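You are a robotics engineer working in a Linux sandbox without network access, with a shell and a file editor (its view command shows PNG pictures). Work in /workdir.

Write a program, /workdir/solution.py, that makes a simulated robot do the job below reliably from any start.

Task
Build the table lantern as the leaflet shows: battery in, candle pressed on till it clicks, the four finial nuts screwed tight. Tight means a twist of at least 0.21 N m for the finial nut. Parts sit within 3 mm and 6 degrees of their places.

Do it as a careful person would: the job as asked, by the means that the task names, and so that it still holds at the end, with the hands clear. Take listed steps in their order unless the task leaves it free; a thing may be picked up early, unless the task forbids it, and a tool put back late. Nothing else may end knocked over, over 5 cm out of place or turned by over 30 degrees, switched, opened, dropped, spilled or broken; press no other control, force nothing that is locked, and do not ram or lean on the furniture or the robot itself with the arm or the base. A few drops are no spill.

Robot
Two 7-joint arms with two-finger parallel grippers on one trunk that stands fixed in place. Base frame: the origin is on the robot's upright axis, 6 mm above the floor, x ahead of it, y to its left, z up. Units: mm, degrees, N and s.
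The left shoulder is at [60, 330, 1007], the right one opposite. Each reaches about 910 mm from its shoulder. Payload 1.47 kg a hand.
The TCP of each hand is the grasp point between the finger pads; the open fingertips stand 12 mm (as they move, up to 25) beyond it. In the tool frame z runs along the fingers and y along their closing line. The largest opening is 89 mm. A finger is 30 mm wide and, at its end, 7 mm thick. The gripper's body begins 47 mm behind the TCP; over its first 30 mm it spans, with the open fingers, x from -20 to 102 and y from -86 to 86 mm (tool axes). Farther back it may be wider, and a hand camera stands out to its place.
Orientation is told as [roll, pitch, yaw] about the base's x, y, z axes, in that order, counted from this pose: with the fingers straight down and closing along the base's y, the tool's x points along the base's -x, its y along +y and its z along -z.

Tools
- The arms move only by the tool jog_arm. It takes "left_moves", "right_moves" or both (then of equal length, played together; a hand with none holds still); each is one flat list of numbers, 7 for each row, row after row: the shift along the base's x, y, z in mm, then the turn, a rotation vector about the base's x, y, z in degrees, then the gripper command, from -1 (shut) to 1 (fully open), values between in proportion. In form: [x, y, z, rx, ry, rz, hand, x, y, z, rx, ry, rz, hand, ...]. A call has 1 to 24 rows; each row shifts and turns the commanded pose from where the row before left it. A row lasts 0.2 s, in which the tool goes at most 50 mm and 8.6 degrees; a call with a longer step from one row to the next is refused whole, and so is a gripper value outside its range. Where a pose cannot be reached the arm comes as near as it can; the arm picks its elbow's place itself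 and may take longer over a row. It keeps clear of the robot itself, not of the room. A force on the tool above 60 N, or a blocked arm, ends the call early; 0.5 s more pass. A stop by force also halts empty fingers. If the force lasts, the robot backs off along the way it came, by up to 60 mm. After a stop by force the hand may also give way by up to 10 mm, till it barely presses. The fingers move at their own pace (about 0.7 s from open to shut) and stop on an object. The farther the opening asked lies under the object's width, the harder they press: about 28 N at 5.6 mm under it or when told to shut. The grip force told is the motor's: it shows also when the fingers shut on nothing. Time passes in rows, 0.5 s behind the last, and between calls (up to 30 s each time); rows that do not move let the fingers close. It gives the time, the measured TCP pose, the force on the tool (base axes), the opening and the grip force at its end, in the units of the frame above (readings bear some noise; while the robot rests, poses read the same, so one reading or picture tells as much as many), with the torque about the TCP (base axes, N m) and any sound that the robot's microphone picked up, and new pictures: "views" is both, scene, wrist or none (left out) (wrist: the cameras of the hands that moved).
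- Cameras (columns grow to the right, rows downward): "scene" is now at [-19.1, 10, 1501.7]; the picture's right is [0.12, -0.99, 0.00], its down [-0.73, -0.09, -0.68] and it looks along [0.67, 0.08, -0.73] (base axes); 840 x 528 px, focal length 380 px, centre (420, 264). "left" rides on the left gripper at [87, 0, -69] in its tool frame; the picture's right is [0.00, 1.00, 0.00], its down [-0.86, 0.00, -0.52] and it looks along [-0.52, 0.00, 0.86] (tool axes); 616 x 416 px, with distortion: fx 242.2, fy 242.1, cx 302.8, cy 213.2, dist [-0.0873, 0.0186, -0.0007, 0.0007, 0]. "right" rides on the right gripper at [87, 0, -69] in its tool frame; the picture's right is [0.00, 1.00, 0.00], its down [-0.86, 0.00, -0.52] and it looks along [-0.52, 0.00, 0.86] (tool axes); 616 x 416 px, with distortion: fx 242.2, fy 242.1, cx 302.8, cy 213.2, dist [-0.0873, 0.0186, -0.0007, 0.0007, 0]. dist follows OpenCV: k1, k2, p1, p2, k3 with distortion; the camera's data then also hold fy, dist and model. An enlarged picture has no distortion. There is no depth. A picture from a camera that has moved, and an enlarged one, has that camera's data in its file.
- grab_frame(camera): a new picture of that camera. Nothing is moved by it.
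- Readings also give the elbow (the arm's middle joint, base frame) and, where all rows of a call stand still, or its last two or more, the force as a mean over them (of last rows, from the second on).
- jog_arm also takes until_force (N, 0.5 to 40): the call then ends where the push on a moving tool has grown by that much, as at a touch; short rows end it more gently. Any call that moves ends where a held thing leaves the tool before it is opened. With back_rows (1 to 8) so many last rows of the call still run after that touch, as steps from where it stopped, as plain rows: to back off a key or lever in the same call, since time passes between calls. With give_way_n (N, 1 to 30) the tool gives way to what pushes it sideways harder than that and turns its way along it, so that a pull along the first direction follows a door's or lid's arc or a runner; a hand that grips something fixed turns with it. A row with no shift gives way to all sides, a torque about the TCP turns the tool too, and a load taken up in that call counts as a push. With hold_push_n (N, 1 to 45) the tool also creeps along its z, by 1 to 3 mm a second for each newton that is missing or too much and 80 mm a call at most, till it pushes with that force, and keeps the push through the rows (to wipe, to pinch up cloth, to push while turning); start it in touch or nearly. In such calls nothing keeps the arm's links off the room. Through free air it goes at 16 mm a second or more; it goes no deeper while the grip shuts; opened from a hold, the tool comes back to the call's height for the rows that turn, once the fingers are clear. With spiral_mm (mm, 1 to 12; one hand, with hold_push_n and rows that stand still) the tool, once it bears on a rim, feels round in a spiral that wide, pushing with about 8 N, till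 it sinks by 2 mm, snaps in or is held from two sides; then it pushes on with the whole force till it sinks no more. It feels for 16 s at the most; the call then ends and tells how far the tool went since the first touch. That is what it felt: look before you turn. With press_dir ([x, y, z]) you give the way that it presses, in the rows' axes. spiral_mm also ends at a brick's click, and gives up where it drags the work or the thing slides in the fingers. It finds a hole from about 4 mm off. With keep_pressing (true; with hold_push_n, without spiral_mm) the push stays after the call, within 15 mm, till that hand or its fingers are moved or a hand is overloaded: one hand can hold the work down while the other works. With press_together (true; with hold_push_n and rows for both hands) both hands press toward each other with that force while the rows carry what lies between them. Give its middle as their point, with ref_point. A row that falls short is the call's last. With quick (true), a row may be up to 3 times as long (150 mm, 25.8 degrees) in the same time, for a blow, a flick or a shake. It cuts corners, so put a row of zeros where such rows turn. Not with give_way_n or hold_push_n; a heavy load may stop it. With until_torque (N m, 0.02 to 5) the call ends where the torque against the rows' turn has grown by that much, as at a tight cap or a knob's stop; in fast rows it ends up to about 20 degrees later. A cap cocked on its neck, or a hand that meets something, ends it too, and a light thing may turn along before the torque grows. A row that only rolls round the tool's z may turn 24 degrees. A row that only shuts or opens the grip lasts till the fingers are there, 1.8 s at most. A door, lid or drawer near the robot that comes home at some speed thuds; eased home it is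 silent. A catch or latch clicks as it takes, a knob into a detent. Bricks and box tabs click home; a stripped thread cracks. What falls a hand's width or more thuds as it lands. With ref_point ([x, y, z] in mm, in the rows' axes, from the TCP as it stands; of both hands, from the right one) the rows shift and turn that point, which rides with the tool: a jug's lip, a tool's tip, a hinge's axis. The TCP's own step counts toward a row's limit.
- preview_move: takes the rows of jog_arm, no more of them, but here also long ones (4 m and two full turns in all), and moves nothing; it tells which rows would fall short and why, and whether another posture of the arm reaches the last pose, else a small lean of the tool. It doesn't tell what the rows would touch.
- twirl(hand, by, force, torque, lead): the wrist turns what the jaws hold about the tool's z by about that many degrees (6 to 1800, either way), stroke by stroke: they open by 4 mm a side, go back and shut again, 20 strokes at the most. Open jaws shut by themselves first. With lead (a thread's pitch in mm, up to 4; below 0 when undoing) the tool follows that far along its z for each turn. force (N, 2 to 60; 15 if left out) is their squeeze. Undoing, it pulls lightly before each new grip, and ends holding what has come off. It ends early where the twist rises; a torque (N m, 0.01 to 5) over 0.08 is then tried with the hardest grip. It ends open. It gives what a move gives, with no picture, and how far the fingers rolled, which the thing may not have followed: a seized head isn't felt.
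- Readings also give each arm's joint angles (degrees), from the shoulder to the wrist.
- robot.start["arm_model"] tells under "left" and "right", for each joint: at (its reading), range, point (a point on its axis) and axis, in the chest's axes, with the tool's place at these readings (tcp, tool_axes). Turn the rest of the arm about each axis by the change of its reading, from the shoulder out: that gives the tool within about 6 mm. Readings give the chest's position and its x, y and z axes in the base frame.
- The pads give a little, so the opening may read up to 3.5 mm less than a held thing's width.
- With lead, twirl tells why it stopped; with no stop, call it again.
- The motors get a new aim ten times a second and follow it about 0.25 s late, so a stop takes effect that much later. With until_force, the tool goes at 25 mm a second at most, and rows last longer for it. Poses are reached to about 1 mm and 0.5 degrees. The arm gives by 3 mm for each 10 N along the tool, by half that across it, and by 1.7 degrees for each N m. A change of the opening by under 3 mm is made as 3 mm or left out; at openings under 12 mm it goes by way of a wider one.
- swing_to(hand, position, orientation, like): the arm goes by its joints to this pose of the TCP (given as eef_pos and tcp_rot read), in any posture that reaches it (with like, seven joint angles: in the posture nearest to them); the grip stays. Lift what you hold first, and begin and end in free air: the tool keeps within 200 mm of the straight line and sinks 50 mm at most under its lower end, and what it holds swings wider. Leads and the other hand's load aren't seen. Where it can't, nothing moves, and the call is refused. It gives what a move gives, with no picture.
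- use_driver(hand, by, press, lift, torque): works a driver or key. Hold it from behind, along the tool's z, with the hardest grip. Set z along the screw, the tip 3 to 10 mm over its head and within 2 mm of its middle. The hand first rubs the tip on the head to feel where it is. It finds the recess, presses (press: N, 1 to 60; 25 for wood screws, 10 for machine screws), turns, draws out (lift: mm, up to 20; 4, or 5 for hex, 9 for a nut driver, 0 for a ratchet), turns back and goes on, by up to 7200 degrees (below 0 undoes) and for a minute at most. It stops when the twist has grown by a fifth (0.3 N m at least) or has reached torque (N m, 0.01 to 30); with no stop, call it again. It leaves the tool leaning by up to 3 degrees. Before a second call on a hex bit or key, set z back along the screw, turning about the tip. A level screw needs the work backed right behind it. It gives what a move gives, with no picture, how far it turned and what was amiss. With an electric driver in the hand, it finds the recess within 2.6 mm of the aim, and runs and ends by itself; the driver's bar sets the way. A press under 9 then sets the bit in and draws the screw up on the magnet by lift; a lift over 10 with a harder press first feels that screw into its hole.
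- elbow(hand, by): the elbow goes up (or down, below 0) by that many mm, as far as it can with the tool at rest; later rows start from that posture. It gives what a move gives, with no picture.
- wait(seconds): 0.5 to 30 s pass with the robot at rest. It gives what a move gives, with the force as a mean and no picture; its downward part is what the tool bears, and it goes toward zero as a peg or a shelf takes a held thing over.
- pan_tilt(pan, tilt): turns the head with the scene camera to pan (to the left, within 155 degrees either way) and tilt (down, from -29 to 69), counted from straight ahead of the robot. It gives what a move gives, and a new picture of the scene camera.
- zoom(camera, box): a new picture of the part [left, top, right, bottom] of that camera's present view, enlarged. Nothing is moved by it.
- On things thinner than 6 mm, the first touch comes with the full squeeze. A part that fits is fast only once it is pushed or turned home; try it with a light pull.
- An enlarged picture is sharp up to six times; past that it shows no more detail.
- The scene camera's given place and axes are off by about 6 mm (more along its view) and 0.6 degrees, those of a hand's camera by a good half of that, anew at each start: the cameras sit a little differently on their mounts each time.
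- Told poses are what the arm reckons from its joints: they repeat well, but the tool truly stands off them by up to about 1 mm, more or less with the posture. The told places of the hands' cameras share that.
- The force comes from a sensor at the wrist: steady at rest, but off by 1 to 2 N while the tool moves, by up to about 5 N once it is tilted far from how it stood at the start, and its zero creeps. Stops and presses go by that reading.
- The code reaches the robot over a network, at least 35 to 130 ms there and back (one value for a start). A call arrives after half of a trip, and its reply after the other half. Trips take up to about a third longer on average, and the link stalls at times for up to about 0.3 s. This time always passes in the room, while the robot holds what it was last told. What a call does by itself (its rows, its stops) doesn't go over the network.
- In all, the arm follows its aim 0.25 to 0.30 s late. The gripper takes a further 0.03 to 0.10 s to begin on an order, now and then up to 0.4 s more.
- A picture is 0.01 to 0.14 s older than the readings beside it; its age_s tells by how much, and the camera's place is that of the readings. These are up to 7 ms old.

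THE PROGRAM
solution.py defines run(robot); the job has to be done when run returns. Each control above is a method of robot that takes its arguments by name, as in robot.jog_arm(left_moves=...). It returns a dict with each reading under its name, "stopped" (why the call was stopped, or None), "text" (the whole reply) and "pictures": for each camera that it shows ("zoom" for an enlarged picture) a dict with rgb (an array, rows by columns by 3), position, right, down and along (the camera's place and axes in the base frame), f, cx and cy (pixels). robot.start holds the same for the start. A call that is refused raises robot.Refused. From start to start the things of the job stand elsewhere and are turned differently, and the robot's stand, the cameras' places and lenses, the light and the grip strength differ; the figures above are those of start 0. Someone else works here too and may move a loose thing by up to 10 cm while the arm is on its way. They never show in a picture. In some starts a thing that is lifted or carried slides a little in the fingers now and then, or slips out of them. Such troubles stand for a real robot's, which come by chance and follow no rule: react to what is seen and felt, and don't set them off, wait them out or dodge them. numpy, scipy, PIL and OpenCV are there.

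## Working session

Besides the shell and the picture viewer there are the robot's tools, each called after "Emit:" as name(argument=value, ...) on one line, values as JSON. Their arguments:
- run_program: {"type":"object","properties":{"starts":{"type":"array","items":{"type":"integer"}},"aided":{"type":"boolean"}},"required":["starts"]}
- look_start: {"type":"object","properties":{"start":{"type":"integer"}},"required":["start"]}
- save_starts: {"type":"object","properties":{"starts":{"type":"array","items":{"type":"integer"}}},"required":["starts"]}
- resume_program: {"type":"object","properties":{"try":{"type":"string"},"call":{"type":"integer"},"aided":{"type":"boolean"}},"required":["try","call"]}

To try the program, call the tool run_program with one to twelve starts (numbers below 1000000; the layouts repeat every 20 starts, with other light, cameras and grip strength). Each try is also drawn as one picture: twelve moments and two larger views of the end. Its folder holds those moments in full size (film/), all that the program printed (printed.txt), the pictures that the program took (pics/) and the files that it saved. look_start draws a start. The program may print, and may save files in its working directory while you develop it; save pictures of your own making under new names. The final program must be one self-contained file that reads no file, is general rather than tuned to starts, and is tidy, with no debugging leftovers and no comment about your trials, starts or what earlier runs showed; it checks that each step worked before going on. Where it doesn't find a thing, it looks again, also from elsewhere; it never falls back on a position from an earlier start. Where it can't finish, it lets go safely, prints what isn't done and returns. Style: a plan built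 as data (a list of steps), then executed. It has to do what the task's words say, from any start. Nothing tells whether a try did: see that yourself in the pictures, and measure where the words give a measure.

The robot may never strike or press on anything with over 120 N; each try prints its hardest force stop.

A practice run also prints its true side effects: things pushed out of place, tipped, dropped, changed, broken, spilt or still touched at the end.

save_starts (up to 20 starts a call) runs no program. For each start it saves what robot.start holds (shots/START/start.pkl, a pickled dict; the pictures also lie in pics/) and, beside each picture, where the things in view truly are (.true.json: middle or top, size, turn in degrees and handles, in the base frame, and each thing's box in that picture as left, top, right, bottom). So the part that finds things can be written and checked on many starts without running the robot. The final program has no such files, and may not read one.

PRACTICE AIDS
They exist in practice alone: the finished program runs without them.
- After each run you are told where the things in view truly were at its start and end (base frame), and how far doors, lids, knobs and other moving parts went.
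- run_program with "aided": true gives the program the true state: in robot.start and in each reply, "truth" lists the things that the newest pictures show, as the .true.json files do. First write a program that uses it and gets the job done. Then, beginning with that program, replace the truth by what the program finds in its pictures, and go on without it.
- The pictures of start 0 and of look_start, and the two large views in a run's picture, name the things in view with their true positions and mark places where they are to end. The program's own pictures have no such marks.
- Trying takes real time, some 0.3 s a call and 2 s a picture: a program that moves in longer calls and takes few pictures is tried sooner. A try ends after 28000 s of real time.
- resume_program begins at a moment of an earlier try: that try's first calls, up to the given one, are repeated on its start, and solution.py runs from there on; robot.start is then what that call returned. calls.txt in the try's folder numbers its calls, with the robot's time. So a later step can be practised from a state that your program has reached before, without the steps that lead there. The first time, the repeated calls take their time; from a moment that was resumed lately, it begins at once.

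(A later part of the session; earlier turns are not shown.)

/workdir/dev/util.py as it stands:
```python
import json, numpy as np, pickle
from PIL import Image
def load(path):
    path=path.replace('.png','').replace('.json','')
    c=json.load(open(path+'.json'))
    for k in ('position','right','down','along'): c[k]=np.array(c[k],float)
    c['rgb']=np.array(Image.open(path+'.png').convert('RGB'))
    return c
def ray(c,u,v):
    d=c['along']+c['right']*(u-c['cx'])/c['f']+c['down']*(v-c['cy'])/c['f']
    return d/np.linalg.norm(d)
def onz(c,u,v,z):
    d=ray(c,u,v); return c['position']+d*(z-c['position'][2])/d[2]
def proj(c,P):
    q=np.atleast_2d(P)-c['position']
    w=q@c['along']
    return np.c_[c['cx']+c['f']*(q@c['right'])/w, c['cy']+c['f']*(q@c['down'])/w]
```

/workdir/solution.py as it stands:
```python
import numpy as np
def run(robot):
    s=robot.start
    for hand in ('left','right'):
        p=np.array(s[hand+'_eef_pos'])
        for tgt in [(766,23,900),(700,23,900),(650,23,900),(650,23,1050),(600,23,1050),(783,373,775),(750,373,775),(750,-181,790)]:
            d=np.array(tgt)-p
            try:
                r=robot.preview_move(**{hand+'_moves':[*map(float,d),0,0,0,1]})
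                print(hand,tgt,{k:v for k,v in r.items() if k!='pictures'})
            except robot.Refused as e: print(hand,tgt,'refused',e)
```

```bash
cd /workdir; cat > dev/explib.py <<'EOF'
import numpy as np, time, json
from PIL import Image
from scipy.spatial.transform import Rotation as Rot
np.set_printoptions(precision=2,suppress=True,linewidth=160)
DOWN=np.diag([-1.,1.,-1.])
class Arm:
    def __init__(s,m,chest=np.array([0,0,1007.])):
        s.at=np.array(m['at']); s.pt=np.array(m['point'])+chest; s.ax=np.array(m['axis']); s.ax/=np.linalg.norm(s.ax,axis=1)[:,None]
        s.tcp=np.array(m['tcp'])+chest; s.R=np.array(m['tool_axes']).T; s.rng=np.array(m['range'])
    def fk(s,q):
        R=np.eye(3); t=np.zeros(3); pts=[];axs=[]
        for i in range(7):
            p=R@s.pt[i]+t; a=R@s.ax[i]; pts.append(p); axs.append(a)
            Q=Rot.from_rotvec(a*np.radians(q[i]-s.at[i])).as_matrix()
            R=Q@R; t=Q@(t-p)+p
        return R@s.tcp+t,R@s.R,np.array(pts),np.array(axs)
    def ik(s,p,R,q,n=100):
        q=np.array(q,float)
        for _ in range(n):
            P,Q,pts,axs=s.fk(q)
            e=np.r_[p-P,200*Rot.from_matrix(R@Q.T).as_rotvec()]
            if np.linalg.norm(e)<0.05: break
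            J=np.r_[np.cross(axs,P-pts).T,200*axs.T]
            dq=np.degrees(J.T@np.linalg.solve(J@J.T+25*np.eye(6),e))
            q=np.clip(q+dq*min(1,10/np.abs(dq).max()),s.rng[:,0],s.rng[:,1])
        return q,np.linalg.norm(e)
def rz(a): return Rot.from_euler('z',a,degrees=True).as_matrix()
def ry(a): return Rot.from_euler('y',a,degrees=True).as_matrix()
def rx(a): return Rot.from_euler('x',a,degrees=True).as_matrix()
def tool(yaw,lean=0,az=0):
    """yaw: direction of tool x (camera side); lean: fingers lean toward azimuth az"""
    return rz(az)@ry(-lean)@rz(yaw-az)@np.diag([1.,-1.,-1.])
class H:
    def __init__(s,robot,name):
        s.r=robot; s.n=name; s.last=robot.start
        s.arm=Arm(robot.start['arm_model'][name]) if 'arm_model' in robot.start else None
        s.g=1.0; s.sync(robot.start)
    def sync(s,r):
        s.last=r; s.p=np.array(r[s.n+'_eef_pos'],float); s.R=Rot.from_euler('xyz',r[s.n+'_tcp_rot'],degrees=True).as_matrix()@DOWN
    def show(s,tag=''):
        r=s.last;n=s.n
        print(tag,'t',r['t'],r[n+'_eef_pos'],r[n+'_tcp_rot'],'F',r[n+'_contact_force'],'T',r[n+'_wrist_torque'],'w',r[n+'_grip_width'],r[n+'_finger_force'],'stop',r['stopped'], [ (k,v) for k,v in r.items() if 'sound' in k or 'heard' in k])
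    def rows(s,p,R=None,g=None,step=45,rstep=8,n=None):
        R=s.R if R is None else R
        if g is not None: s.g=g
        d=np.array(p,float)-s.p; w=np.degrees(Rot.from_matrix(R@s.R.T).as_rotvec())
        n=n or int(max(1,np.ceil(np.linalg.norm(d)/step),np.ceil(np.linalg.norm(w)/rstep)))
        return [[*(d/n),*(w/n),s.g] for _ in range(n)]
    def jog(s,rows,**kw):
        for i in range(0,len(rows),24):
            r=s.r.jog_arm(**{s.n+'_moves':[float(x) for row in rows[i:i+24] for x in row]},**kw)
            s.sync(r)
            if r['stopped']: break
        return r
    def go(s,p,R=None,g=None,step=45,n=None,**kw):
        return s.jog(s.rows(p,R,g,step,n=n),**kw)
    def grip(s,w,**kw):
        s.g=float(np.clip(w/89*2-1,-1,1)); return s.jog([[0,0,0,0,0,0,s.g]],**kw)
    def swing(s,p,R):
        p=np.array(p,float); sg=1 if s.n=='left' else -1
        az=np.degrees(np.arctan2(p[1]-330*sg,p[0]-60)); best=None
        for j7 in (0,-120,120):
            q,e=s.arm.ik(p,R,[-sg*az,20,0,90,0,70,j7])
            if best is None or e<best[1]-0.3: best=(q,e)
        r=s.r.swing_to(hand=s.n,position=list(map(float,p)),orientation=list(map(float,Rot.from_matrix(R@DOWN).as_euler('xyz',degrees=True))),like=list(map(float,best[0])))
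        s.sync(r); return r
def proj(c,P):
    q=np.atleast_2d(P)-c['position']; w=q@c['along']
    x=(q@c['right'])/w; y=(q@c['down'])/w
    if 'dist' in c:
        r2=x*x+y*y; k=1+c['dist'][0]*r2+c['dist'][1]*r2*r2; x=x*k;y=y*k
    return np.c_[c['cx']+c['f']*x, c['cy']+c['f']*y]
def zoomat(robot,cam,c,P,mag):
    u,v=proj(c,P)[0]; h,w=c['rgb'].shape[:2]
    a,b=w/mag/2,h/mag/2
    u=np.clip(u,a,w-a); v=np.clip(v,b,h-b)
    return robot.zoom(camera=cam,box=[float(u-a),float(v-b),float(u+a),float(v+b)])['pictures']['zoom']
def truth(r,name): return [t for t in r['truth'] if t['name']==name]
EOF
cat > dev/e1.py <<'EOF'
def run(robot):
    L=H(robot,'left'); Rr=H(robot,'right')
    b=truth(robot.start,'lantern base')[0]; c=np.array(b['centre']); zt=b['foot_top_z'][0]; yaw=b['yaw']+90
    rod=c+rz(yaw)@[-51,51,0]; rod[2]=zt+70
    t0=time.time()
    R=tool(-25,55,-25)
    r=L.swing(rod-R[:,2]*90+[0,0,130],R); L.show('swing'); print(r['text'])
    r=L.go(rod-R[:,2]*90,R,g=-0.2,views='both'); L.show('pre'); print(r['text'])
    zoomat(robot,'left',r['pictures']['left'],[c[0],c[1],zt+28],2.5)
    zoomat(robot,'scene',r['pictures']['scene'],L.p-R[:,2]*50,4)
    L.go(rod,R,step=15,until_force=5,views='wrist'); L.show('at')
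    r=L.grip(0); L.show('grip'); print(r['text'])
    for i in range(4):
        r=L.go(L.p+[-10,0,0],step=5,until_force=20); L.show('drag')
        if r['stopped']: break
    print(r['text'])
    if not r['stopped']:
        for i in range(3):
            r=L.go(L.p+[-40,0,0],step=10,views='scene'); L.show('drag'); print(truth(r,'lantern base'))
        for i in range(3):
            r=L.go(L.p+[0,0,1.5],step=10); L.show('lift')
        L.go(L.p+[0,0,-4.5],step=10); L.show('down')
    L.grip(40); L.go(L.p-R[:,2]*90,views='both')
    print(time.time()-t0)
EOF
cat dev/explib.py dev/e1.py > solution.py
```

```text
(no output)
```

Emit:
run_program(starts=[7], aided=true)

```text
start 7: the program ran to its end; ended at 25 s after 19 calls; force stops 0; side effects: none; picture: runs/005_start7/film.png
truly, at the start (base frame, mm): lantern base middle [766.0, 23.0, 844.0], turned -89.0 degrees; lantern battery middle [783.0, 373.0, 770.0], turned -82.0 degrees; grooved post middle [635.0, 308.0, 830.0], turned -82.0 degrees; skirt board middle [603.0, -153.0, 778.0], turned -101.0 degrees; lattice panel middle [579.0, -274.0, 809.0], turned -101.0 degrees; grooved post middle [644.0, 243.0, 830.0], turned -82.0 degrees; skirt board middle [652.0, -162.0, 778.0], turned -101.0 degrees; lattice panel middle [628.0, -284.0, 809.0], turned -101.0 degrees; grooved post middle [571.0, 299.0, 830.0], turned -82.0 degrees; skirt board middle [701.0, -172.0, 778.0], turned -101.0 degrees; lattice panel middle [678.0, -293.0, 809.0], turned -101.0 degrees; grooved post middle [579.0, 235.0, 830.0], turned -82.0 degrees; skirt board middle [750.0, -181.0, 778.0], turned -101.0 degrees; lattice panel middle [727.0, -303.0, 809.0], turned -101.0 degrees; top frame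 middle [601.0, 412.0, 773.0], turned -82.0 degrees; lantern roof middle [746.0, 456.0, 782.0], turned -82.0 degrees
truly, at the end (base frame, mm): lantern base middle [636.0, 54.0, 844.0], turned -56.0 degrees; lantern battery middle [783.0, 373.0, 770.0], turned -82.0 degrees; grooved post middle [635.0, 308.0, 830.0], turned -82.0 degrees; skirt board middle [603.0, -153.0, 778.0], turned -101.0 degrees; lattice panel middle [579.0, -274.0, 809.0], turned -101.0 degrees; grooved post middle [644.0, 243.0, 830.0], turned -82.0 degrees; skirt board middle [652.0, -162.0, 778.0], turned -101.0 degrees; lattice panel middle [628.0, -284.0, 809.0], turned -101.0 degrees; grooved post middle [571.0, 299.0, 830.0], turned -82.0 degrees; skirt board middle [701.0, -172.0, 778.0], turned -101.0 degrees; lattice panel middle [678.0, -293.0, 809.0], turned -101.0 degrees; grooved post middle [579.0, 235.0, 830.0], turned -82.0 degrees; skirt board middle [750.0, -181.0, 778.0], turned -101.0 degrees; lattice panel middle [727.0, -303.0, 809.0], turned -101.0 degrees; top frame middle [601.0, 412.0, 773.0], turned -82.0 degrees; lantern roof middle [746.0, 456.0, 782.0], turned -82.0 degrees
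 155.6] F [7.4, -2.1, 0.1] T [-0.08, -0.2, 0.04] w 5.6 27.4 stop None []
drag t 13.1 [696.2, 75.3, 822.5] [0.1, 55.5, 155.5] F [7.6, -1.8, 0.7] T [0.03, -0.06, 0.06] w 5.6 27.7 stop None []
drag t 14.1 [685.7, 75.7, 821.9] [0.0, 55.3, 155.5] F [6.0, -0.8, 0.0] T [0.01, -0.11, -0.05] w 5.6 27.2 stop None []
drag t 15.1 [676.3, 75.8, 821.6] [0.1, 55.4, 155.6] F [7.1, -1.0, -0.3] T [-0.05, -0.15, 0.04] w 5.6 27.4 stop None []
t: 15.1
left_eef_pos: [676.3, 75.8, 821.6]
left_tcp_rot: [0.1, 55.4, 155.6]
left_contact_force: [7.1, -1.0, -0.3]
left_wrist_torque: [-0.05, -0.15, 0.04]
left_grip_width: 5.6
left_finger_force: 27.4
left_joint angles: [2.0, 43.8, 26.2, 118.9, 12.9, -36.3, -26.8]
left_elbow: [296.0, 299.0, 1185.9]
right_eef_pos: [379.3, -572.1, 1095.6]
right_tcp_rot: [0.0, 0.0, 0.0]
right_contact_force: [0.0, 0.0, 0.5]
right_wrist_torque: [0.0, -0.01, 0.01]
right_grip_width: 88.8
right_finger_force: 0.0
right_joint angles: [-30.5, -15.0, -5.7, 111.3, -1.5, 83.6, 144.1]
right_elbow: [36.0, -322.0, 1304.0]
left joints allow a turn about the tool's z of: [300.0, -310.0]
chest position: [0.2, 0.0, 1006.9]
chest axes: [[1.0, 0.0, -0.0002], [0.0, 1.0, 0.0], [0.0002, 0.0, 1.0]]
head pan, tilt: [10.2, 48.6]
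drag t 16.5 [635.0, 75.9, 819.7] [0.2, 55.2, 155.7] F [5.4, -0.7, -0.1] T [-0.07, -0.19, 0.03] w 5.6 27.2 stop None []
[{'name': 'lantern base', 'centre': [709.0, 43.0, 844.0], 'size': [150.0, 150.0, 188.0], 'yaw': -69.0, 'tilt': 0, 'foot_top_z': [750.0, 938.0]}]
drag t 17.9 [595.1, 76.2, 819.1] [0.1, 55.1, 155.6] F [5.7, -0.9, -0.6] T [0.01, -0.17, 0.08] w 5.6 27.6 stop None []
[{'name': 'lantern base', 'centre': [676.0, 50.0, 844.0], 'size': [150.0, 150.0, 188.0], 'yaw': -62.0, 'tilt': 0, 'foot_top_z': [750.0, 938.0]}]
drag t 19.3 [554.4, 76.6, 818.5] [-0.2, 54.8, 155.3] F [5.3, -0.6, -0.5] T [0.0, -0.11, 0.07] w 5.6 28.1 stop None []
[{'name': 'lantern base', 'centre': [639.0, 55.0, 844.0], 'size': [150.0, 150.0, 188.0], 'yaw': -57.0, 'tilt': 0, 'foot_top_z': [750.0, 938.0]}]
lift t 20.1 [553.8, 76.7, 818.5] [0.0, 54.7, 155.4] F [3.8, -0.2, -1.8] T [-0.03, -0.11, 0.05] w 5.6 27.5 stop None []
lift t 20.9 [551.7, 76.2, 818.8] [0.0, 54.3, 155.4] F [2.0, -0.3, -4.1] T [0.08, 0.03, 0.07] w 5.6 27.9 stop None []
lift t 21.6 [552.4, 74.1, 822.8] [0.2, 54.5, 155.3] F [-0.6, 0.1, -4.4] T [0.02, 0.15, -0.05] w 5.6 27.4 stop None []
down t 22.4 [551.4, 74.3, 819.9] [0.2, 54.8, 155.2] F [-2.8, 0.2, -1.0] T [0.03, 0.06, -0.01] w 5.6 27.6 stop None []
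24.15434980392456
```

```bash
cd /workdir; grep -v -e chest -e right_ -e head runs/005_start7/printed.txt | head -48 | cut -c1-220; ls runs/005_start7/pics | grep png
```

```text
swing t 4.1 [646.9, 103.9, 1000.9] [-0.2, 55.1, 155.0] F [0.1, 0.0, -0.6] T [-0.02, -0.09, -0.01] w 88.8 0.0 stop None []
t: 4.1
left_eef_pos: [646.9, 103.9, 1000.9]
left_tcp_rot: [-0.2, 55.1, 155.0]
left_contact_force: [0.1, 0.0, -0.6]
left_wrist_torque: [-0.02, -0.09, -0.01]
left_grip_width: 88.8
left_finger_force: 0.0
left_joint angles: [-13.0, 11.5, 37.6, 129.1, 14.2, -13.9, -20.1]
left_elbow: [164.0, 320.9, 1286.1]
pre t 5.2 [647.6, 104.2, 872.5] [0.2, 55.0, 154.9] F [-0.2, -0.3, -0.5] T [0.0, -0.1, 0.02] w 36.0 0.1 stop None []
t: 5.2
left_eef_pos: [647.6, 104.2, 872.5]
left_tcp_rot: [0.2, 55.0, 154.9]
left_contact_force: [-0.2, -0.3, -0.5]
left_wrist_torque: [0.0, -0.1, 0.02]
left_grip_width: 36.0
left_finger_force: 0.1
left_joint angles: [-7.0, 31.7, 31.9, 129.7, 10.4, -32.9, -24.4]
left_elbow: [254.0, 326.0, 1233.1]
left joints allow a turn about the tool's z of: [300.0, -310.0]
at t 10.0 [712.2, 73.3, 823.0] [-0.1, 55.4, 155.2] F [-0.4, 0.0, 1.5] T [-0.01, -0.11, -0.01] w 36.0 0.1 stop stopped in row 7 (left hand): the force on the tool changed by as much as was asked; the commanded pose now li
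grip t 11.2 [712.3, 74.4, 823.0] [0.2, 55.3, 155.4] F [0.3, -0.3, 2.8] T [0.11, 0.11, -0.02] w 5.6 27.5 stop None []
t: 11.2
left_eef_pos: [712.3, 74.4, 823.0]
left_tcp_rot: [0.2, 55.3, 155.4]
left_contact_force: [0.3, -0.3, 2.8]
left_mean force: [-0.21, -0.27, 2.19]
left_wrist_torque: [0.11, 0.11, -0.02]
left_grip_width: 5.6
left_finger_force: 27.5
left_joint angles: [2.4, 47.0, 25.1, 110.8, 12.5, -31.0, -28.2]
left_elbow: [306.1, 297.9, 1172.0]
left joints allow a turn about the tool's z of: [310.0, -320.0]
drag t 12.2 [706.3, 75.3, 822.7] [0.2, 55.5, 155.6] F [7.4, -2.1, 0.1] T [-0.08, -0.2, 0.04] w 5.6 27.4 stop None []
drag t 13.1 [696.2, 75.3, 822.5] [0.1, 55.5, 155.5] F [7.6, -1.8, 0.7] T [0.03, -0.06, 0.06] w 5.6 27.7 stop None []
drag t 14.1 [685.7, 75.7, 821.9] [0.0, 55.3, 155.5] F [6.0, -0.8, 0.0] T [0.01, -0.11, -0.05] w 5.6 27.2 stop None []
drag t 15.1 [676.3, 75.8, 821.6] [0.1, 55.4, 155.6] F [7.1, -1.0, -0.3] T [-0.05, -0.15, 0.04] w 5.6 27.4 stop None []
t: 15.1
left_eef_pos: [676.3, 75.8, 821.6]
left_tcp_rot: [0.1, 55.4, 155.6]
left_contact_force: [7.1, -1.0, -0.3]
left_wrist_torque: [-0.05, -0.15, 0.04]
left_grip_width: 5.6
left_finger_force: 27.4
left_joint angles: [2.0, 43.8, 26.2, 118.9, 12.9, -36.3, -26.8]
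left_elbow: [296.0, 299.0, 1185.9]
left joints allow a turn about the tool's z of: [300.0, -310.0]
000_left.png
000_right.png
000_scene.png
002_left.png
002_scene.png
003_zoom.png
004_zoom.png
005_left.png
012_scene.png
013_scene.png
014_scene.png
020_left.png
020_scene.png
```

View /workdir/runs/005_start7/film.png

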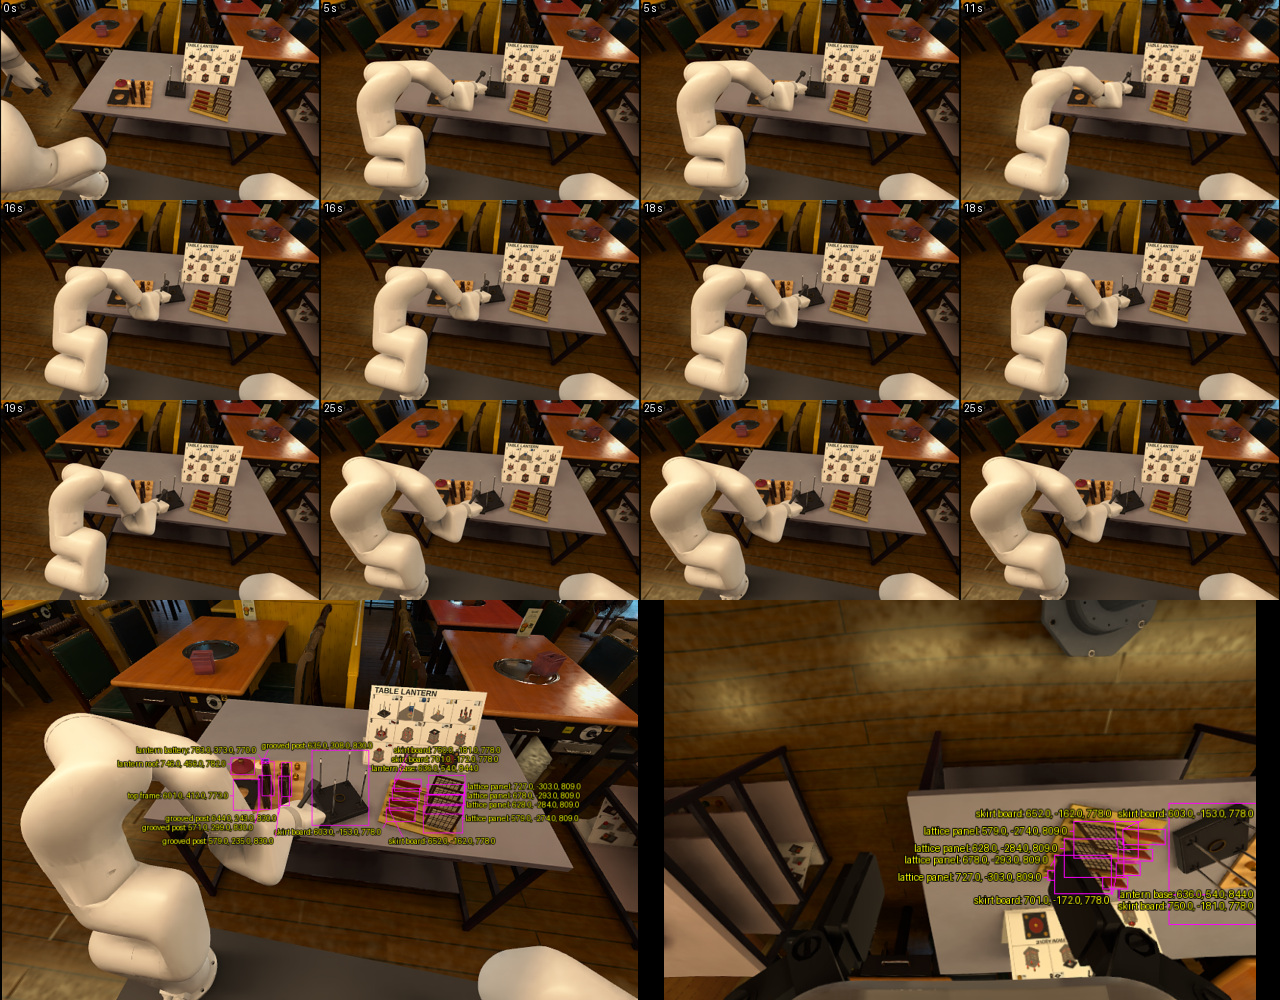

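View /workdir/runs/005_start7/pics/003_zoom.png

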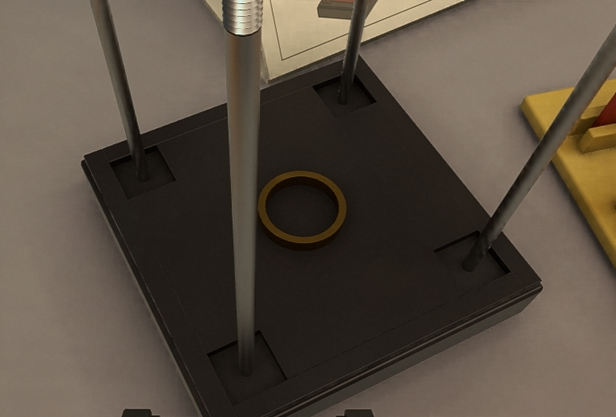

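View /workdir/runs/005_start7/pics/005_left.png

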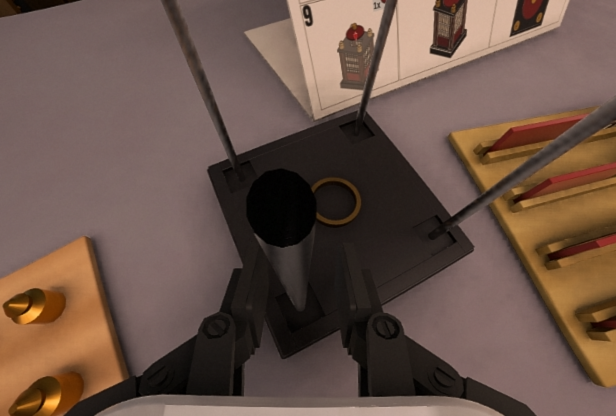

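```bash
cd /workdir; grep "^at t" runs/005_start7/printed.txt; cat runs/005_start7/pics/003_zoom.json; echo; cat runs/005_start7/pics/002_left.json; cat runs/005_start7/calls.txt | head -8 | cut -c1-200
```

```text
at t 10.0 [712.2, 73.3, 823.0] [-0.1, 55.4, 155.2] F [-0.4, 0.0, 1.5] T [-0.01, -0.11, -0.01] w 36.0 0.1 stop stopped in row 7 (left hand): the force on the tool changed by as much as was asked; the commanded pose now lies on the row's line, as far along as the tool got []
{"position": [642.0, 107.4, 982.8], "right": [-0.4243, -0.9056, 0.0035], "down": [-0.8295, 0.387, -0.4028], "along": [0.3634, -0.1738, -0.9153], "f": 576.6, "cx": 250.6, "cy": 337.8, "age_s": 0.034}
{"position": [641.9, 107.1, 983.2], "right": [-0.4247, -0.9054, 0.0033], "down": [-0.8289, 0.3873, -0.4038], "along": [0.3643, -0.1742, -0.9148], "f": 242.2, "cx": 302.8, "cy": 213.2, "fy": 242.1, "dist": [-0.0873, 0.0186, -0.0007, 0.0007, 0], "model": "radial", "age_s": 0.053}1 4.1 s swing_to
2 5.2 s jog_arm
3 5.3 s zoom
4 5.4 s zoom
5 10.0 s jog_arm
6 11.2 s jog_arm
7 12.2 s jog_arm
8 13.1 s jog_arm
```

```bash
cd /workdir; python3 - <<'EOF'
s=open('dev/explib.py').read()
s=s.replace("""            s.sync(r)
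            if r['stopped']: break""","""            p,R=s.p.copy(),s.R.copy()
            for row in rows[i:i+24]:
                p+=row[:3]; R=Rot.from_rotvec(row[3:6],degrees=True).as_matrix()@R
            s.sync(r)
            if r['stopped'] or 'hold_push_n' in kw: break
            s.p,s.R=p,R""")
s=s.replace("        s.sync(r); return r\n","        s.sync(r); s.p,s.R=p,R; return r\n    def rest(s,t=0.5):\n        s.last=s.r.wait(seconds=t); return s.last\n    def pic(s):\n        return s.r.grab_frame(camera=s.n)['pictures'][s.n]\n")
s+='''
CAM=np.array([87,0,-69.]); ALONG=np.array([-0.5186,0,0.855])
def aim(P,dist,az,el):
    """tool pose whose camera looks at P from dist, heading az, el degrees below level, upright picture"""
    R=tool(az,90-el+31.2,az)
    return np.array(P,float)-R@ALONG*dist-R@CAM,R
def save(name,c):
    Image.fromarray(c['rgb']).save(name+'.png'); json.dump({k:(v.tolist() if hasattr(v,'tolist') else v) for k,v in c.items() if k!='rgb'},open(name+'.json','w'))
'''
open('dev/explib.py','w').write(s)
EOF
cat > dev/e2.py <<'EOF'
def run(robot):
    L=H(robot,'left'); Rr=H(robot,'right')
    P=np.array([400,120,1000.])
    L.swing(P,tool(0)); L.show('swing')
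    for i in range(4): L.rest(); L.show('rest')
    p,R=aim(P+[30,0,70],330,90,0); print(p)
    Rr.swing(p,R); Rr.rest(1); Rr.show('R')
    for tag,yaw,w in (('side_open',0,89),('side_shut',0,5),('front_shut',90,5),('front_22',90,22),('front_45',90,45),('front_open',90,89)):
        L.go(P,tool(yaw)); L.show('go'); L.grip(w); L.rest(1); L.show(tag)
        c=Rr.pic() if tag=='side_open' else c
        save(tag,zoomat(robot,'right',c,P+[30,0,70],2.2))
    L.go(P+[30,0,0],step=5)
    for i in range(4): L.show('fine'); L.rest()
    L.go(L.p+[0.5,0,0]); L.rest(); L.show('+0.5')
    L.go(L.p+[0.3,0,0]); L.rest(); L.show('+0.3')
    L.go(L.p+[0,0.2,0]); L.rest(); L.show('+0.2y')
    L.go(L.p+[-0.8,-0.2,0]); L.rest(); L.show('back')
    Rr.swing([400,-400,1100],tool(0))
    fr=truth(robot.start,'top frame')[0]; T=rz(fr['yaw']+90); f=np.array(fr['centre']); f[2]=fr['foot_top_z'][0]-8
    def at(x,y,z): return f+T@[x,y,z]
    L.swing(at(40,-140,230),tool(0)); L.rest(1); c=L.pic(); save('tray_a',c)
    save('post_a',zoomat(robot,'left',c,at(18,-108,140),6))
    save('post_b',zoomat(robot,'left',c,at(-47,-173,140),6))
    save('frame_a',zoomat(robot,'left',c,at(0,0,18),3))
    L.go(at(110,-100,200),tool(0,10,0)); L.rest(1); c=L.pic(); save('tray_b',c)
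    save('nuts_a',zoomat(robot,'left',c,at(145,-155,15),4))
    save('cand_a',zoomat(robot,'left',c,at(145,-63,30),4))
    save('roof_a',zoomat(robot,'left',c,at(150,25,20),4))
    p,R=aim(at(130,-20,25),330,-60,15); print(p)
    L.go(L.p+[0,0,80]); L.swing(p+[0,0,100],R); L.go(p); L.rest(1); c=L.pic(); save('tray_c',c)
    save('side_a',zoomat(robot,'left',c,at(150,25,20),6))
    save('side_b',zoomat(robot,'left',c,at(140,-63,30),6))
    save('side_c',zoomat(robot,'left',c,at(0,0,15),4))
EOF
cat dev/explib.py dev/e2.py > solution.py
```

```text
(no output)
```

Emit:
run_program(starts=[7], aided=true)

```text
start 7: the program crashed; ended at 7 s after 6 calls; force stops 0; side effects: none; picture: runs/006_start7/film.png
truly, at the start (base frame, mm): lantern base middle [766.0, 23.0, 844.0], turned -89.0 degrees; lantern battery middle [783.0, 373.0, 770.0], turned -82.0 degrees; grooved post middle [635.0, 308.0, 830.0], turned -82.0 degrees; skirt board middle [603.0, -153.0, 778.0], turned -101.0 degrees; lattice panel middle [579.0, -274.0, 809.0], turned -101.0 degrees; grooved post middle [644.0, 243.0, 830.0], turned -82.0 degrees; skirt board middle [652.0, -162.0, 778.0], turned -101.0 degrees; lattice panel middle [628.0, -284.0, 809.0], turned -101.0 degrees; grooved post middle [571.0, 299.0, 830.0], turned -82.0 degrees; skirt board middle [701.0, -172.0, 778.0], turned -101.0 degrees; lattice panel middle [678.0, -293.0, 809.0], turned -101.0 degrees; grooved post middle [579.0, 235.0, 830.0], turned -82.0 degrees; skirt board middle [750.0, -181.0, 778.0], turned -101.0 degrees; lattice panel middle [727.0, -303.0, 809.0], turned -101.0 degrees; top frame middle [601.0, 412.0, 773.0], turned -82.0 degrees; lantern roof middle [746.0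, 456.0, 782.0], turned -82.0 degrees
truly, at the end (base frame, mm): lantern base middle [766.0, 23.0, 844.0], turned -89.0 degrees; lantern battery middle [783.0, 373.0, 770.0], turned -82.0 degrees; grooved post middle [635.0, 308.0, 830.0], turned -82.0 degrees; skirt board middle [603.0, -153.0, 778.0], turned -101.0 degrees; lattice panel middle [579.0, -274.0, 809.0], turned -101.0 degrees; grooved post middle [644.0, 243.0, 830.0], turned -82.0 degrees; skirt board middle [652.0, -162.0, 778.0], turned -101.0 degrees; lattice panel middle [628.0, -284.0, 809.0], turned -101.0 degrees; grooved post middle [571.0, 299.0, 830.0], turned -82.0 degrees; skirt board middle [701.0, -172.0, 778.0], turned -101.0 degrees; lattice panel middle [678.0, -293.0, 809.0], turned -101.0 degrees; grooved post middle [579.0, 235.0, 830.0], turned -82.0 degrees; skirt board middle [750.0, -181.0, 778.0], turned -101.0 degrees; lattice panel middle [727.0, -303.0, 809.0], turned -101.0 degrees; top frame middle [601.0, 412.0, 773.0], turned -82.0 degrees; lantern roof middle [746.0, 456.0, 782.0], turned -82.0 degrees
swing t 2.8 [400.1, 119.5, 1000.1] [0.2, -0.1, 179.8] F [0.1, 0.1, -0.4] T [0.0, 0.02, 0.0] w 88.8 0.0 stop None []
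rest t 3.8 [400.3, 120.0, 999.8] [0.3, -0.2, -180.0] F [0.3, 0.2, -0.1] T [-0.02, 0.04, -0.01] w 88.8 0.1 stop None []
rest t 4.9 [400.3, 120.0, 999.8] [0.3, -0.2, -180.0] F [0.2, 0.1, -0.1] T [-0.01, 0.04, 0.0] w 88.8 0.0 stop None []
rest t 6.0 [400.3, 120.0, 999.8] [0.3, -0.2, -180.0] F [0.2, 0.1, -0.2] T [-0.01, 0.03, 0.0] w 88.8 0.0 stop None []
rest t 7.0 [400.3, 120.0, 999.8] [0.3, -0.2, -180.0] F [0.4, 0.1, -0.1] T [0.0, 0.06, -0.01] w 88.8 0.0 stop None []
[ 430.   -105.91 1031.55]
Traceback (most recent call last):
  File "solution.py", line 101, in run
    Rr.swing(p,R); Rr.rest(1); Rr.show('R')
    ~~~~~~~~^^^^^
  File "solution.py", line 69, in swing
    r=s.r.swing_to(hand=s.n,position=list(map(float,p)),orientation=list(map(float,Rot.from_matrix(R@DOWN).as_euler('xyz',degrees=True))),like=list(map(float,best[0])))
Refused: it found no way there; nothing moved
```

```bash
cd /workdir; python3 - <<'EOF'
s=open('dev/e2.py').read()
a=s.index("    P=np.array([400,120"); b=s.index("    L.go(P+[30,0,0],step=5)")
s=s[:a]+'''    c=robot.start['pictures']['scene']
    P=c['position']+c['along']*620+c['right']*40
    R0=np.c_[-c['down'],np.cross(c['right'],-c['down']),c['right']]
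    R0=Rot.from_matrix(R0).as_matrix()
    L.swing(P,R0); L.show('swing')
    for tag,yaw,w in (('side_open',0,89),('side_shut',0,5),('front_shut',90,5),('front_22',90,22),('front_45',90,45),('front_open',90,89)):
        L.go(P,R0@rz(yaw)); L.show('go'); L.grip(w); L.rest(1); L.show(tag)
        z=zoomat(robot,'scene',c,P-R0[:,2]*90+R0[:,0]*(20 if yaw==0 else 0),3.5); z['tcp']=L.p; z['R']=L.R
        save(tag,z)
    P=np.array([450,200,1050.]); L.swing(P,tool(0))
'''+s[b:]
s=s.replace("    Rr.swing([400,-400,1100],tool(0))\n","").replace("330,-60,15)","300,-40,35)")
open('dev/e2.py','w').write(s)
EOF
cat dev/explib.py dev/e2.py > solution.py
```

```text
(no output)
```

Emit:
run_program(starts=[7], aided=true)

```text
start 7: the program ran to its end; ended at 65 s after 59 calls; force stops 0; side effects: none; picture: runs/007_start7/film.png
truly, at the start (base frame, mm): lantern base middle [766.0, 23.0, 844.0], turned -89.0 degrees; lantern battery middle [783.0, 373.0, 770.0], turned -82.0 degrees; grooved post middle [635.0, 308.0, 830.0], turned -82.0 degrees; skirt board middle [603.0, -153.0, 778.0], turned -101.0 degrees; lattice panel middle [579.0, -274.0, 809.0], turned -101.0 degrees; grooved post middle [644.0, 243.0, 830.0], turned -82.0 degrees; skirt board middle [652.0, -162.0, 778.0], turned -101.0 degrees; lattice panel middle [628.0, -284.0, 809.0], turned -101.0 degrees; grooved post middle [571.0, 299.0, 830.0], turned -82.0 degrees; skirt board middle [701.0, -172.0, 778.0], turned -101.0 degrees; lattice panel middle [678.0, -293.0, 809.0], turned -101.0 degrees; grooved post middle [579.0, 235.0, 830.0], turned -82.0 degrees; skirt board middle [750.0, -181.0, 778.0], turned -101.0 degrees; lattice panel middle [727.0, -303.0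, 809.0], turned -101.0 degrees; top frame middle [601.0, 412.0, 773.0], turned -82.0 degrees; lantern roof middle [746.0, 456.0, 782.0], turned -82.0 degrees
truly, at the end (base frame, mm): lantern base middle [766.0, 23.0, 844.0], turned -89.0 degrees; lantern battery middle [783.0, 373.0, 770.0], turned -82.0 degrees; grooved post middle [635.0, 308.0, 830.0], turned -82.0 degrees; skirt board middle [603.0, -153.0, 778.0], turned -101.0 degrees; lattice panel middle [579.0, -274.0, 809.0], turned -101.0 degrees; grooved post middle [644.0, 243.0, 830.0], turned -82.0 degrees; skirt board middle [652.0, -162.0, 778.0], turned -101.0 degrees; lattice panel middle [628.0, -284.0, 809.0], turned -101.0 degrees; grooved post middle [571.0, 299.0, 830.0], turned -82.0 degrees; skirt board middle [701.0, -172.0, 778.0], turned -101.0 degrees; lattice panel middle [678.0, -293.0, 809.0], turned -101.0 degrees; grooved post middle [579.0, 235.0, 830.0], turned -82.0 degrees; skirt board middle [750.0, -181.0, 778.0], turned -101.0 degrees; lattice panel middle [727.0, -303.0, 809.0], turned -101.0 degrees; top frame middle [601.0, 412.0, 773.0], turned -82.0 degrees; lantern roof middle [746.0, 456.0, 782.0], turned -82.0 degrees
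0.11, -0.05, -0.05] w 88.8 0.0 stop None []
go t 6.0 [389.1, 47.6, 1034.9] [90.1, 41.4, -169.9] F [0.2, -0.1, -0.6] T [-0.09, -0.04, -0.05] w 88.8 0.1 stop None []
side_open t 8.3 [389.1, 47.6, 1034.9] [90.1, 41.4, -169.9] F [0.3, -0.1, -0.7] T [-0.11, -0.05, -0.07] w 88.8 0.0 stop None []
go t 9.4 [389.1, 47.6, 1034.9] [90.1, 41.4, -169.9] F [0.3, -0.2, -0.7] T [-0.11, -0.05, -0.06] w 88.8 0.0 stop None []
side_shut t 12.4 [389.1, 47.5, 1034.0] [90.1, 41.4, -169.9] F [0.0, 0.1, -0.9] T [-0.13, -0.05, -0.02] w 5.2 0.0 stop None []
go t 17.4 [389.4, 47.1, 1034.7] [-89.7, 48.4, 10.5] F [0.1, -0.6, -0.7] T [-0.11, -0.04, -0.02] w 5.2 0.1 stop None []
front_shut t 19.8 [389.4, 47.1, 1034.8] [-89.7, 48.6, 10.4] F [0.1, -0.5, -0.6] T [-0.1, -0.04, -0.02] w 5.2 0.0 stop None []
go t 20.9 [389.4, 47.1, 1034.8] [-89.7, 48.6, 10.4] F [0.0, -0.5, -0.7] T [-0.11, -0.04, -0.01] w 5.2 0.1 stop None []
front_22 t 23.4 [389.4, 47.1, 1034.8] [-89.7, 48.6, 10.4] F [0.1, -0.5, -0.7] T [-0.11, -0.05, -0.02] w 22.4 0.2 stop None []
go t 24.5 [389.4, 47.1, 1034.8] [-89.7, 48.6, 10.4] F [0.0, -0.5, -0.7] T [-0.11, -0.04, -0.01] w 22.4 0.0 stop None []
front_45 t 27.2 [389.4, 47.1, 1034.8] [-89.7, 48.6, 10.4] F [0.1, -0.6, -0.7] T [-0.11, -0.05, -0.02] w 45.2 0.0 stop None []
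go t 28.3 [389.4, 47.1, 1034.8] [-89.7, 48.6, 10.4] F [-0.1, -0.6, -0.8] T [-0.13, -0.05, 0.0] w 45.2 0.0 stop None []
front_open t 31.0 [389.4, 47.1, 1034.8] [-89.7, 48.6, 10.4] F [0.0, -0.6, -0.8] T [-0.13, -0.05, -0.01] w 88.8 0.1 stop None []
fine t 37.0 [480.4, 200.0, 1049.7] [-0.2, 0.1, 180.0] F [0.0, 0.1, -0.5] T [-0.01, 0.0, 0.01] w 88.8 0.0 stop None []
fine t 38.0 [480.1, 199.8, 1049.7] [-0.2, 0.1, 180.0] F [0.2, -0.1, -0.7] T [0.02, 0.02, 0.01] w 88.8 0.1 stop None []
fine t 39.1 [480.1, 199.8, 1049.6] [-0.2, 0.1, 180.0] F [0.1, -0.2, -0.8] T [0.04, 0.01, 0.01] w 88.8 0.1 stop None []
fine t 40.1 [480.1, 199.8, 1049.6] [-0.2, 0.1, 180.0] F [0.1, -0.1, -0.6] T [0.01, 0.01, 0.01] w 88.8 0.0 stop None []
+0.5 t 43.0 [480.1, 199.8, 1049.6] [-0.2, 0.1, 180.0] F [0.1, -0.2, -0.6] T [0.03, 0.01, 0.01] w 88.8 0.1 stop None []
+0.3 t 44.9 [481.2, 200.2, 1049.8] [-0.2, 0.1, 180.0] F [-0.1, 0.0, -0.7] T [0.01, -0.02, 0.01] w 88.8 0.1 stop None []
+0.2y t 46.7 [481.2, 200.2, 1049.7] [-0.2, 0.1, 180.0] F [-0.1, -0.2, -0.8] T [0.02, -0.02, 0.01] w 88.8 0.1 stop None []
back t 48.6 [480.1, 199.8, 1049.9] [-0.2, 0.1, 180.0] F [-0.2, -0.2, -0.8] T [0.03, -0.04, 0.01] w 88.8 0.0 stop None []
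[592.68 527.62 865.86]
```

```bash
cd /workdir; cat > dev/grip_draw.py <<'EOF'
import sys; sys.path.insert(0,'dev')
from util import *
import cv2
d='runs/007_start7/'
ims=[]
for n in ['side_shut','front_shut','front_45','front_open']:
    c=load(d+n); P=np.array(c['tcp']); R=np.array(c['R'])
    ax=R[:,0] if n.startswith('side') else R[:,1]
    # orthorectify onto the plane through the tool axis
    S=2.6
    zz,aa=np.meshgrid(np.arange(-230,40,1/S),np.arange(115,-95,-1/S))
    W=P+zz[...,None]*R[:,2]+aa[...,None]*ax
    uv=proj(c,W.reshape(-1,3)).reshape(*zz.shape,2).astype(np.float32)
    im=cv2.remap((255*(c['rgb']/255.)**0.6).astype(np.uint8),uv[...,0],uv[...,1],cv2.INTER_LINEAR)
    for z in range(-220,40,20):
        x=int((z+230)*S); im[:,x]=im[:,x]*0.6+np.array([0,100,100]); cv2.putText(im,str(z),(x-12,12),0,0.4,(255,255,0))
    for a in range(-80,120,20):
        y=int((115-a)*S); im[y]=im[y]*0.6+np.array([0,100,100]); cv2.putText(im,str(a),(0,y),0,0.4,(255,255,0))
    ims.append(im)
Image.fromarray(np.vstack([np.hstack(ims[:2]),np.hstack(ims[2:])])).save('/tmp/g.png')
EOF
python3 dev/grip_draw.py
cat > dev/mont.py <<'EOF'
import sys, numpy as np
from PIL import Image
def mont(files,cols=2,out='/tmp/m.png',gamma=0.75,scale=1.0):
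    ims=[Image.open(f).convert('RGB') for f in files]
    ims=[i.resize((int(i.width*scale),int(i.height*scale)),Image.LANCZOS) for i in ims]
    w=max(i.width for i in ims); h=max(i.height for i in ims)
    W=Image.new('RGB',(w*cols,h*((len(ims)+cols-1)//cols)))
    for k,i in enumerate(ims): W.paste(i,((k%cols)*w,(k//cols)*h))
    Image.fromarray((255*(np.array(W)/255.)**gamma).astype(np.uint8)).save(out)
if __name__=='__main__':
    import argparse
    a=argparse.ArgumentParser(); a.add_argument('f',nargs='+'); a.add_argument('-c',type=int,default=2); a.add_argument('-o',default='/tmp/m.png'); a.add_argument('-g',type=float,default=0.75); a.add_argument('-s',type=float,default=1)
    a=a.parse_args(); mont(a.f,a.c,a.o,a.g,a.s)
EOF
cd runs/007_start7; python3 ../../dev/mont.py tray_a.png post_a.png post_b.png frame_a.png nuts_a.png cand_a.png roof_a.png side_a.png side_b.png -c 3
```

```text
(no output)
```

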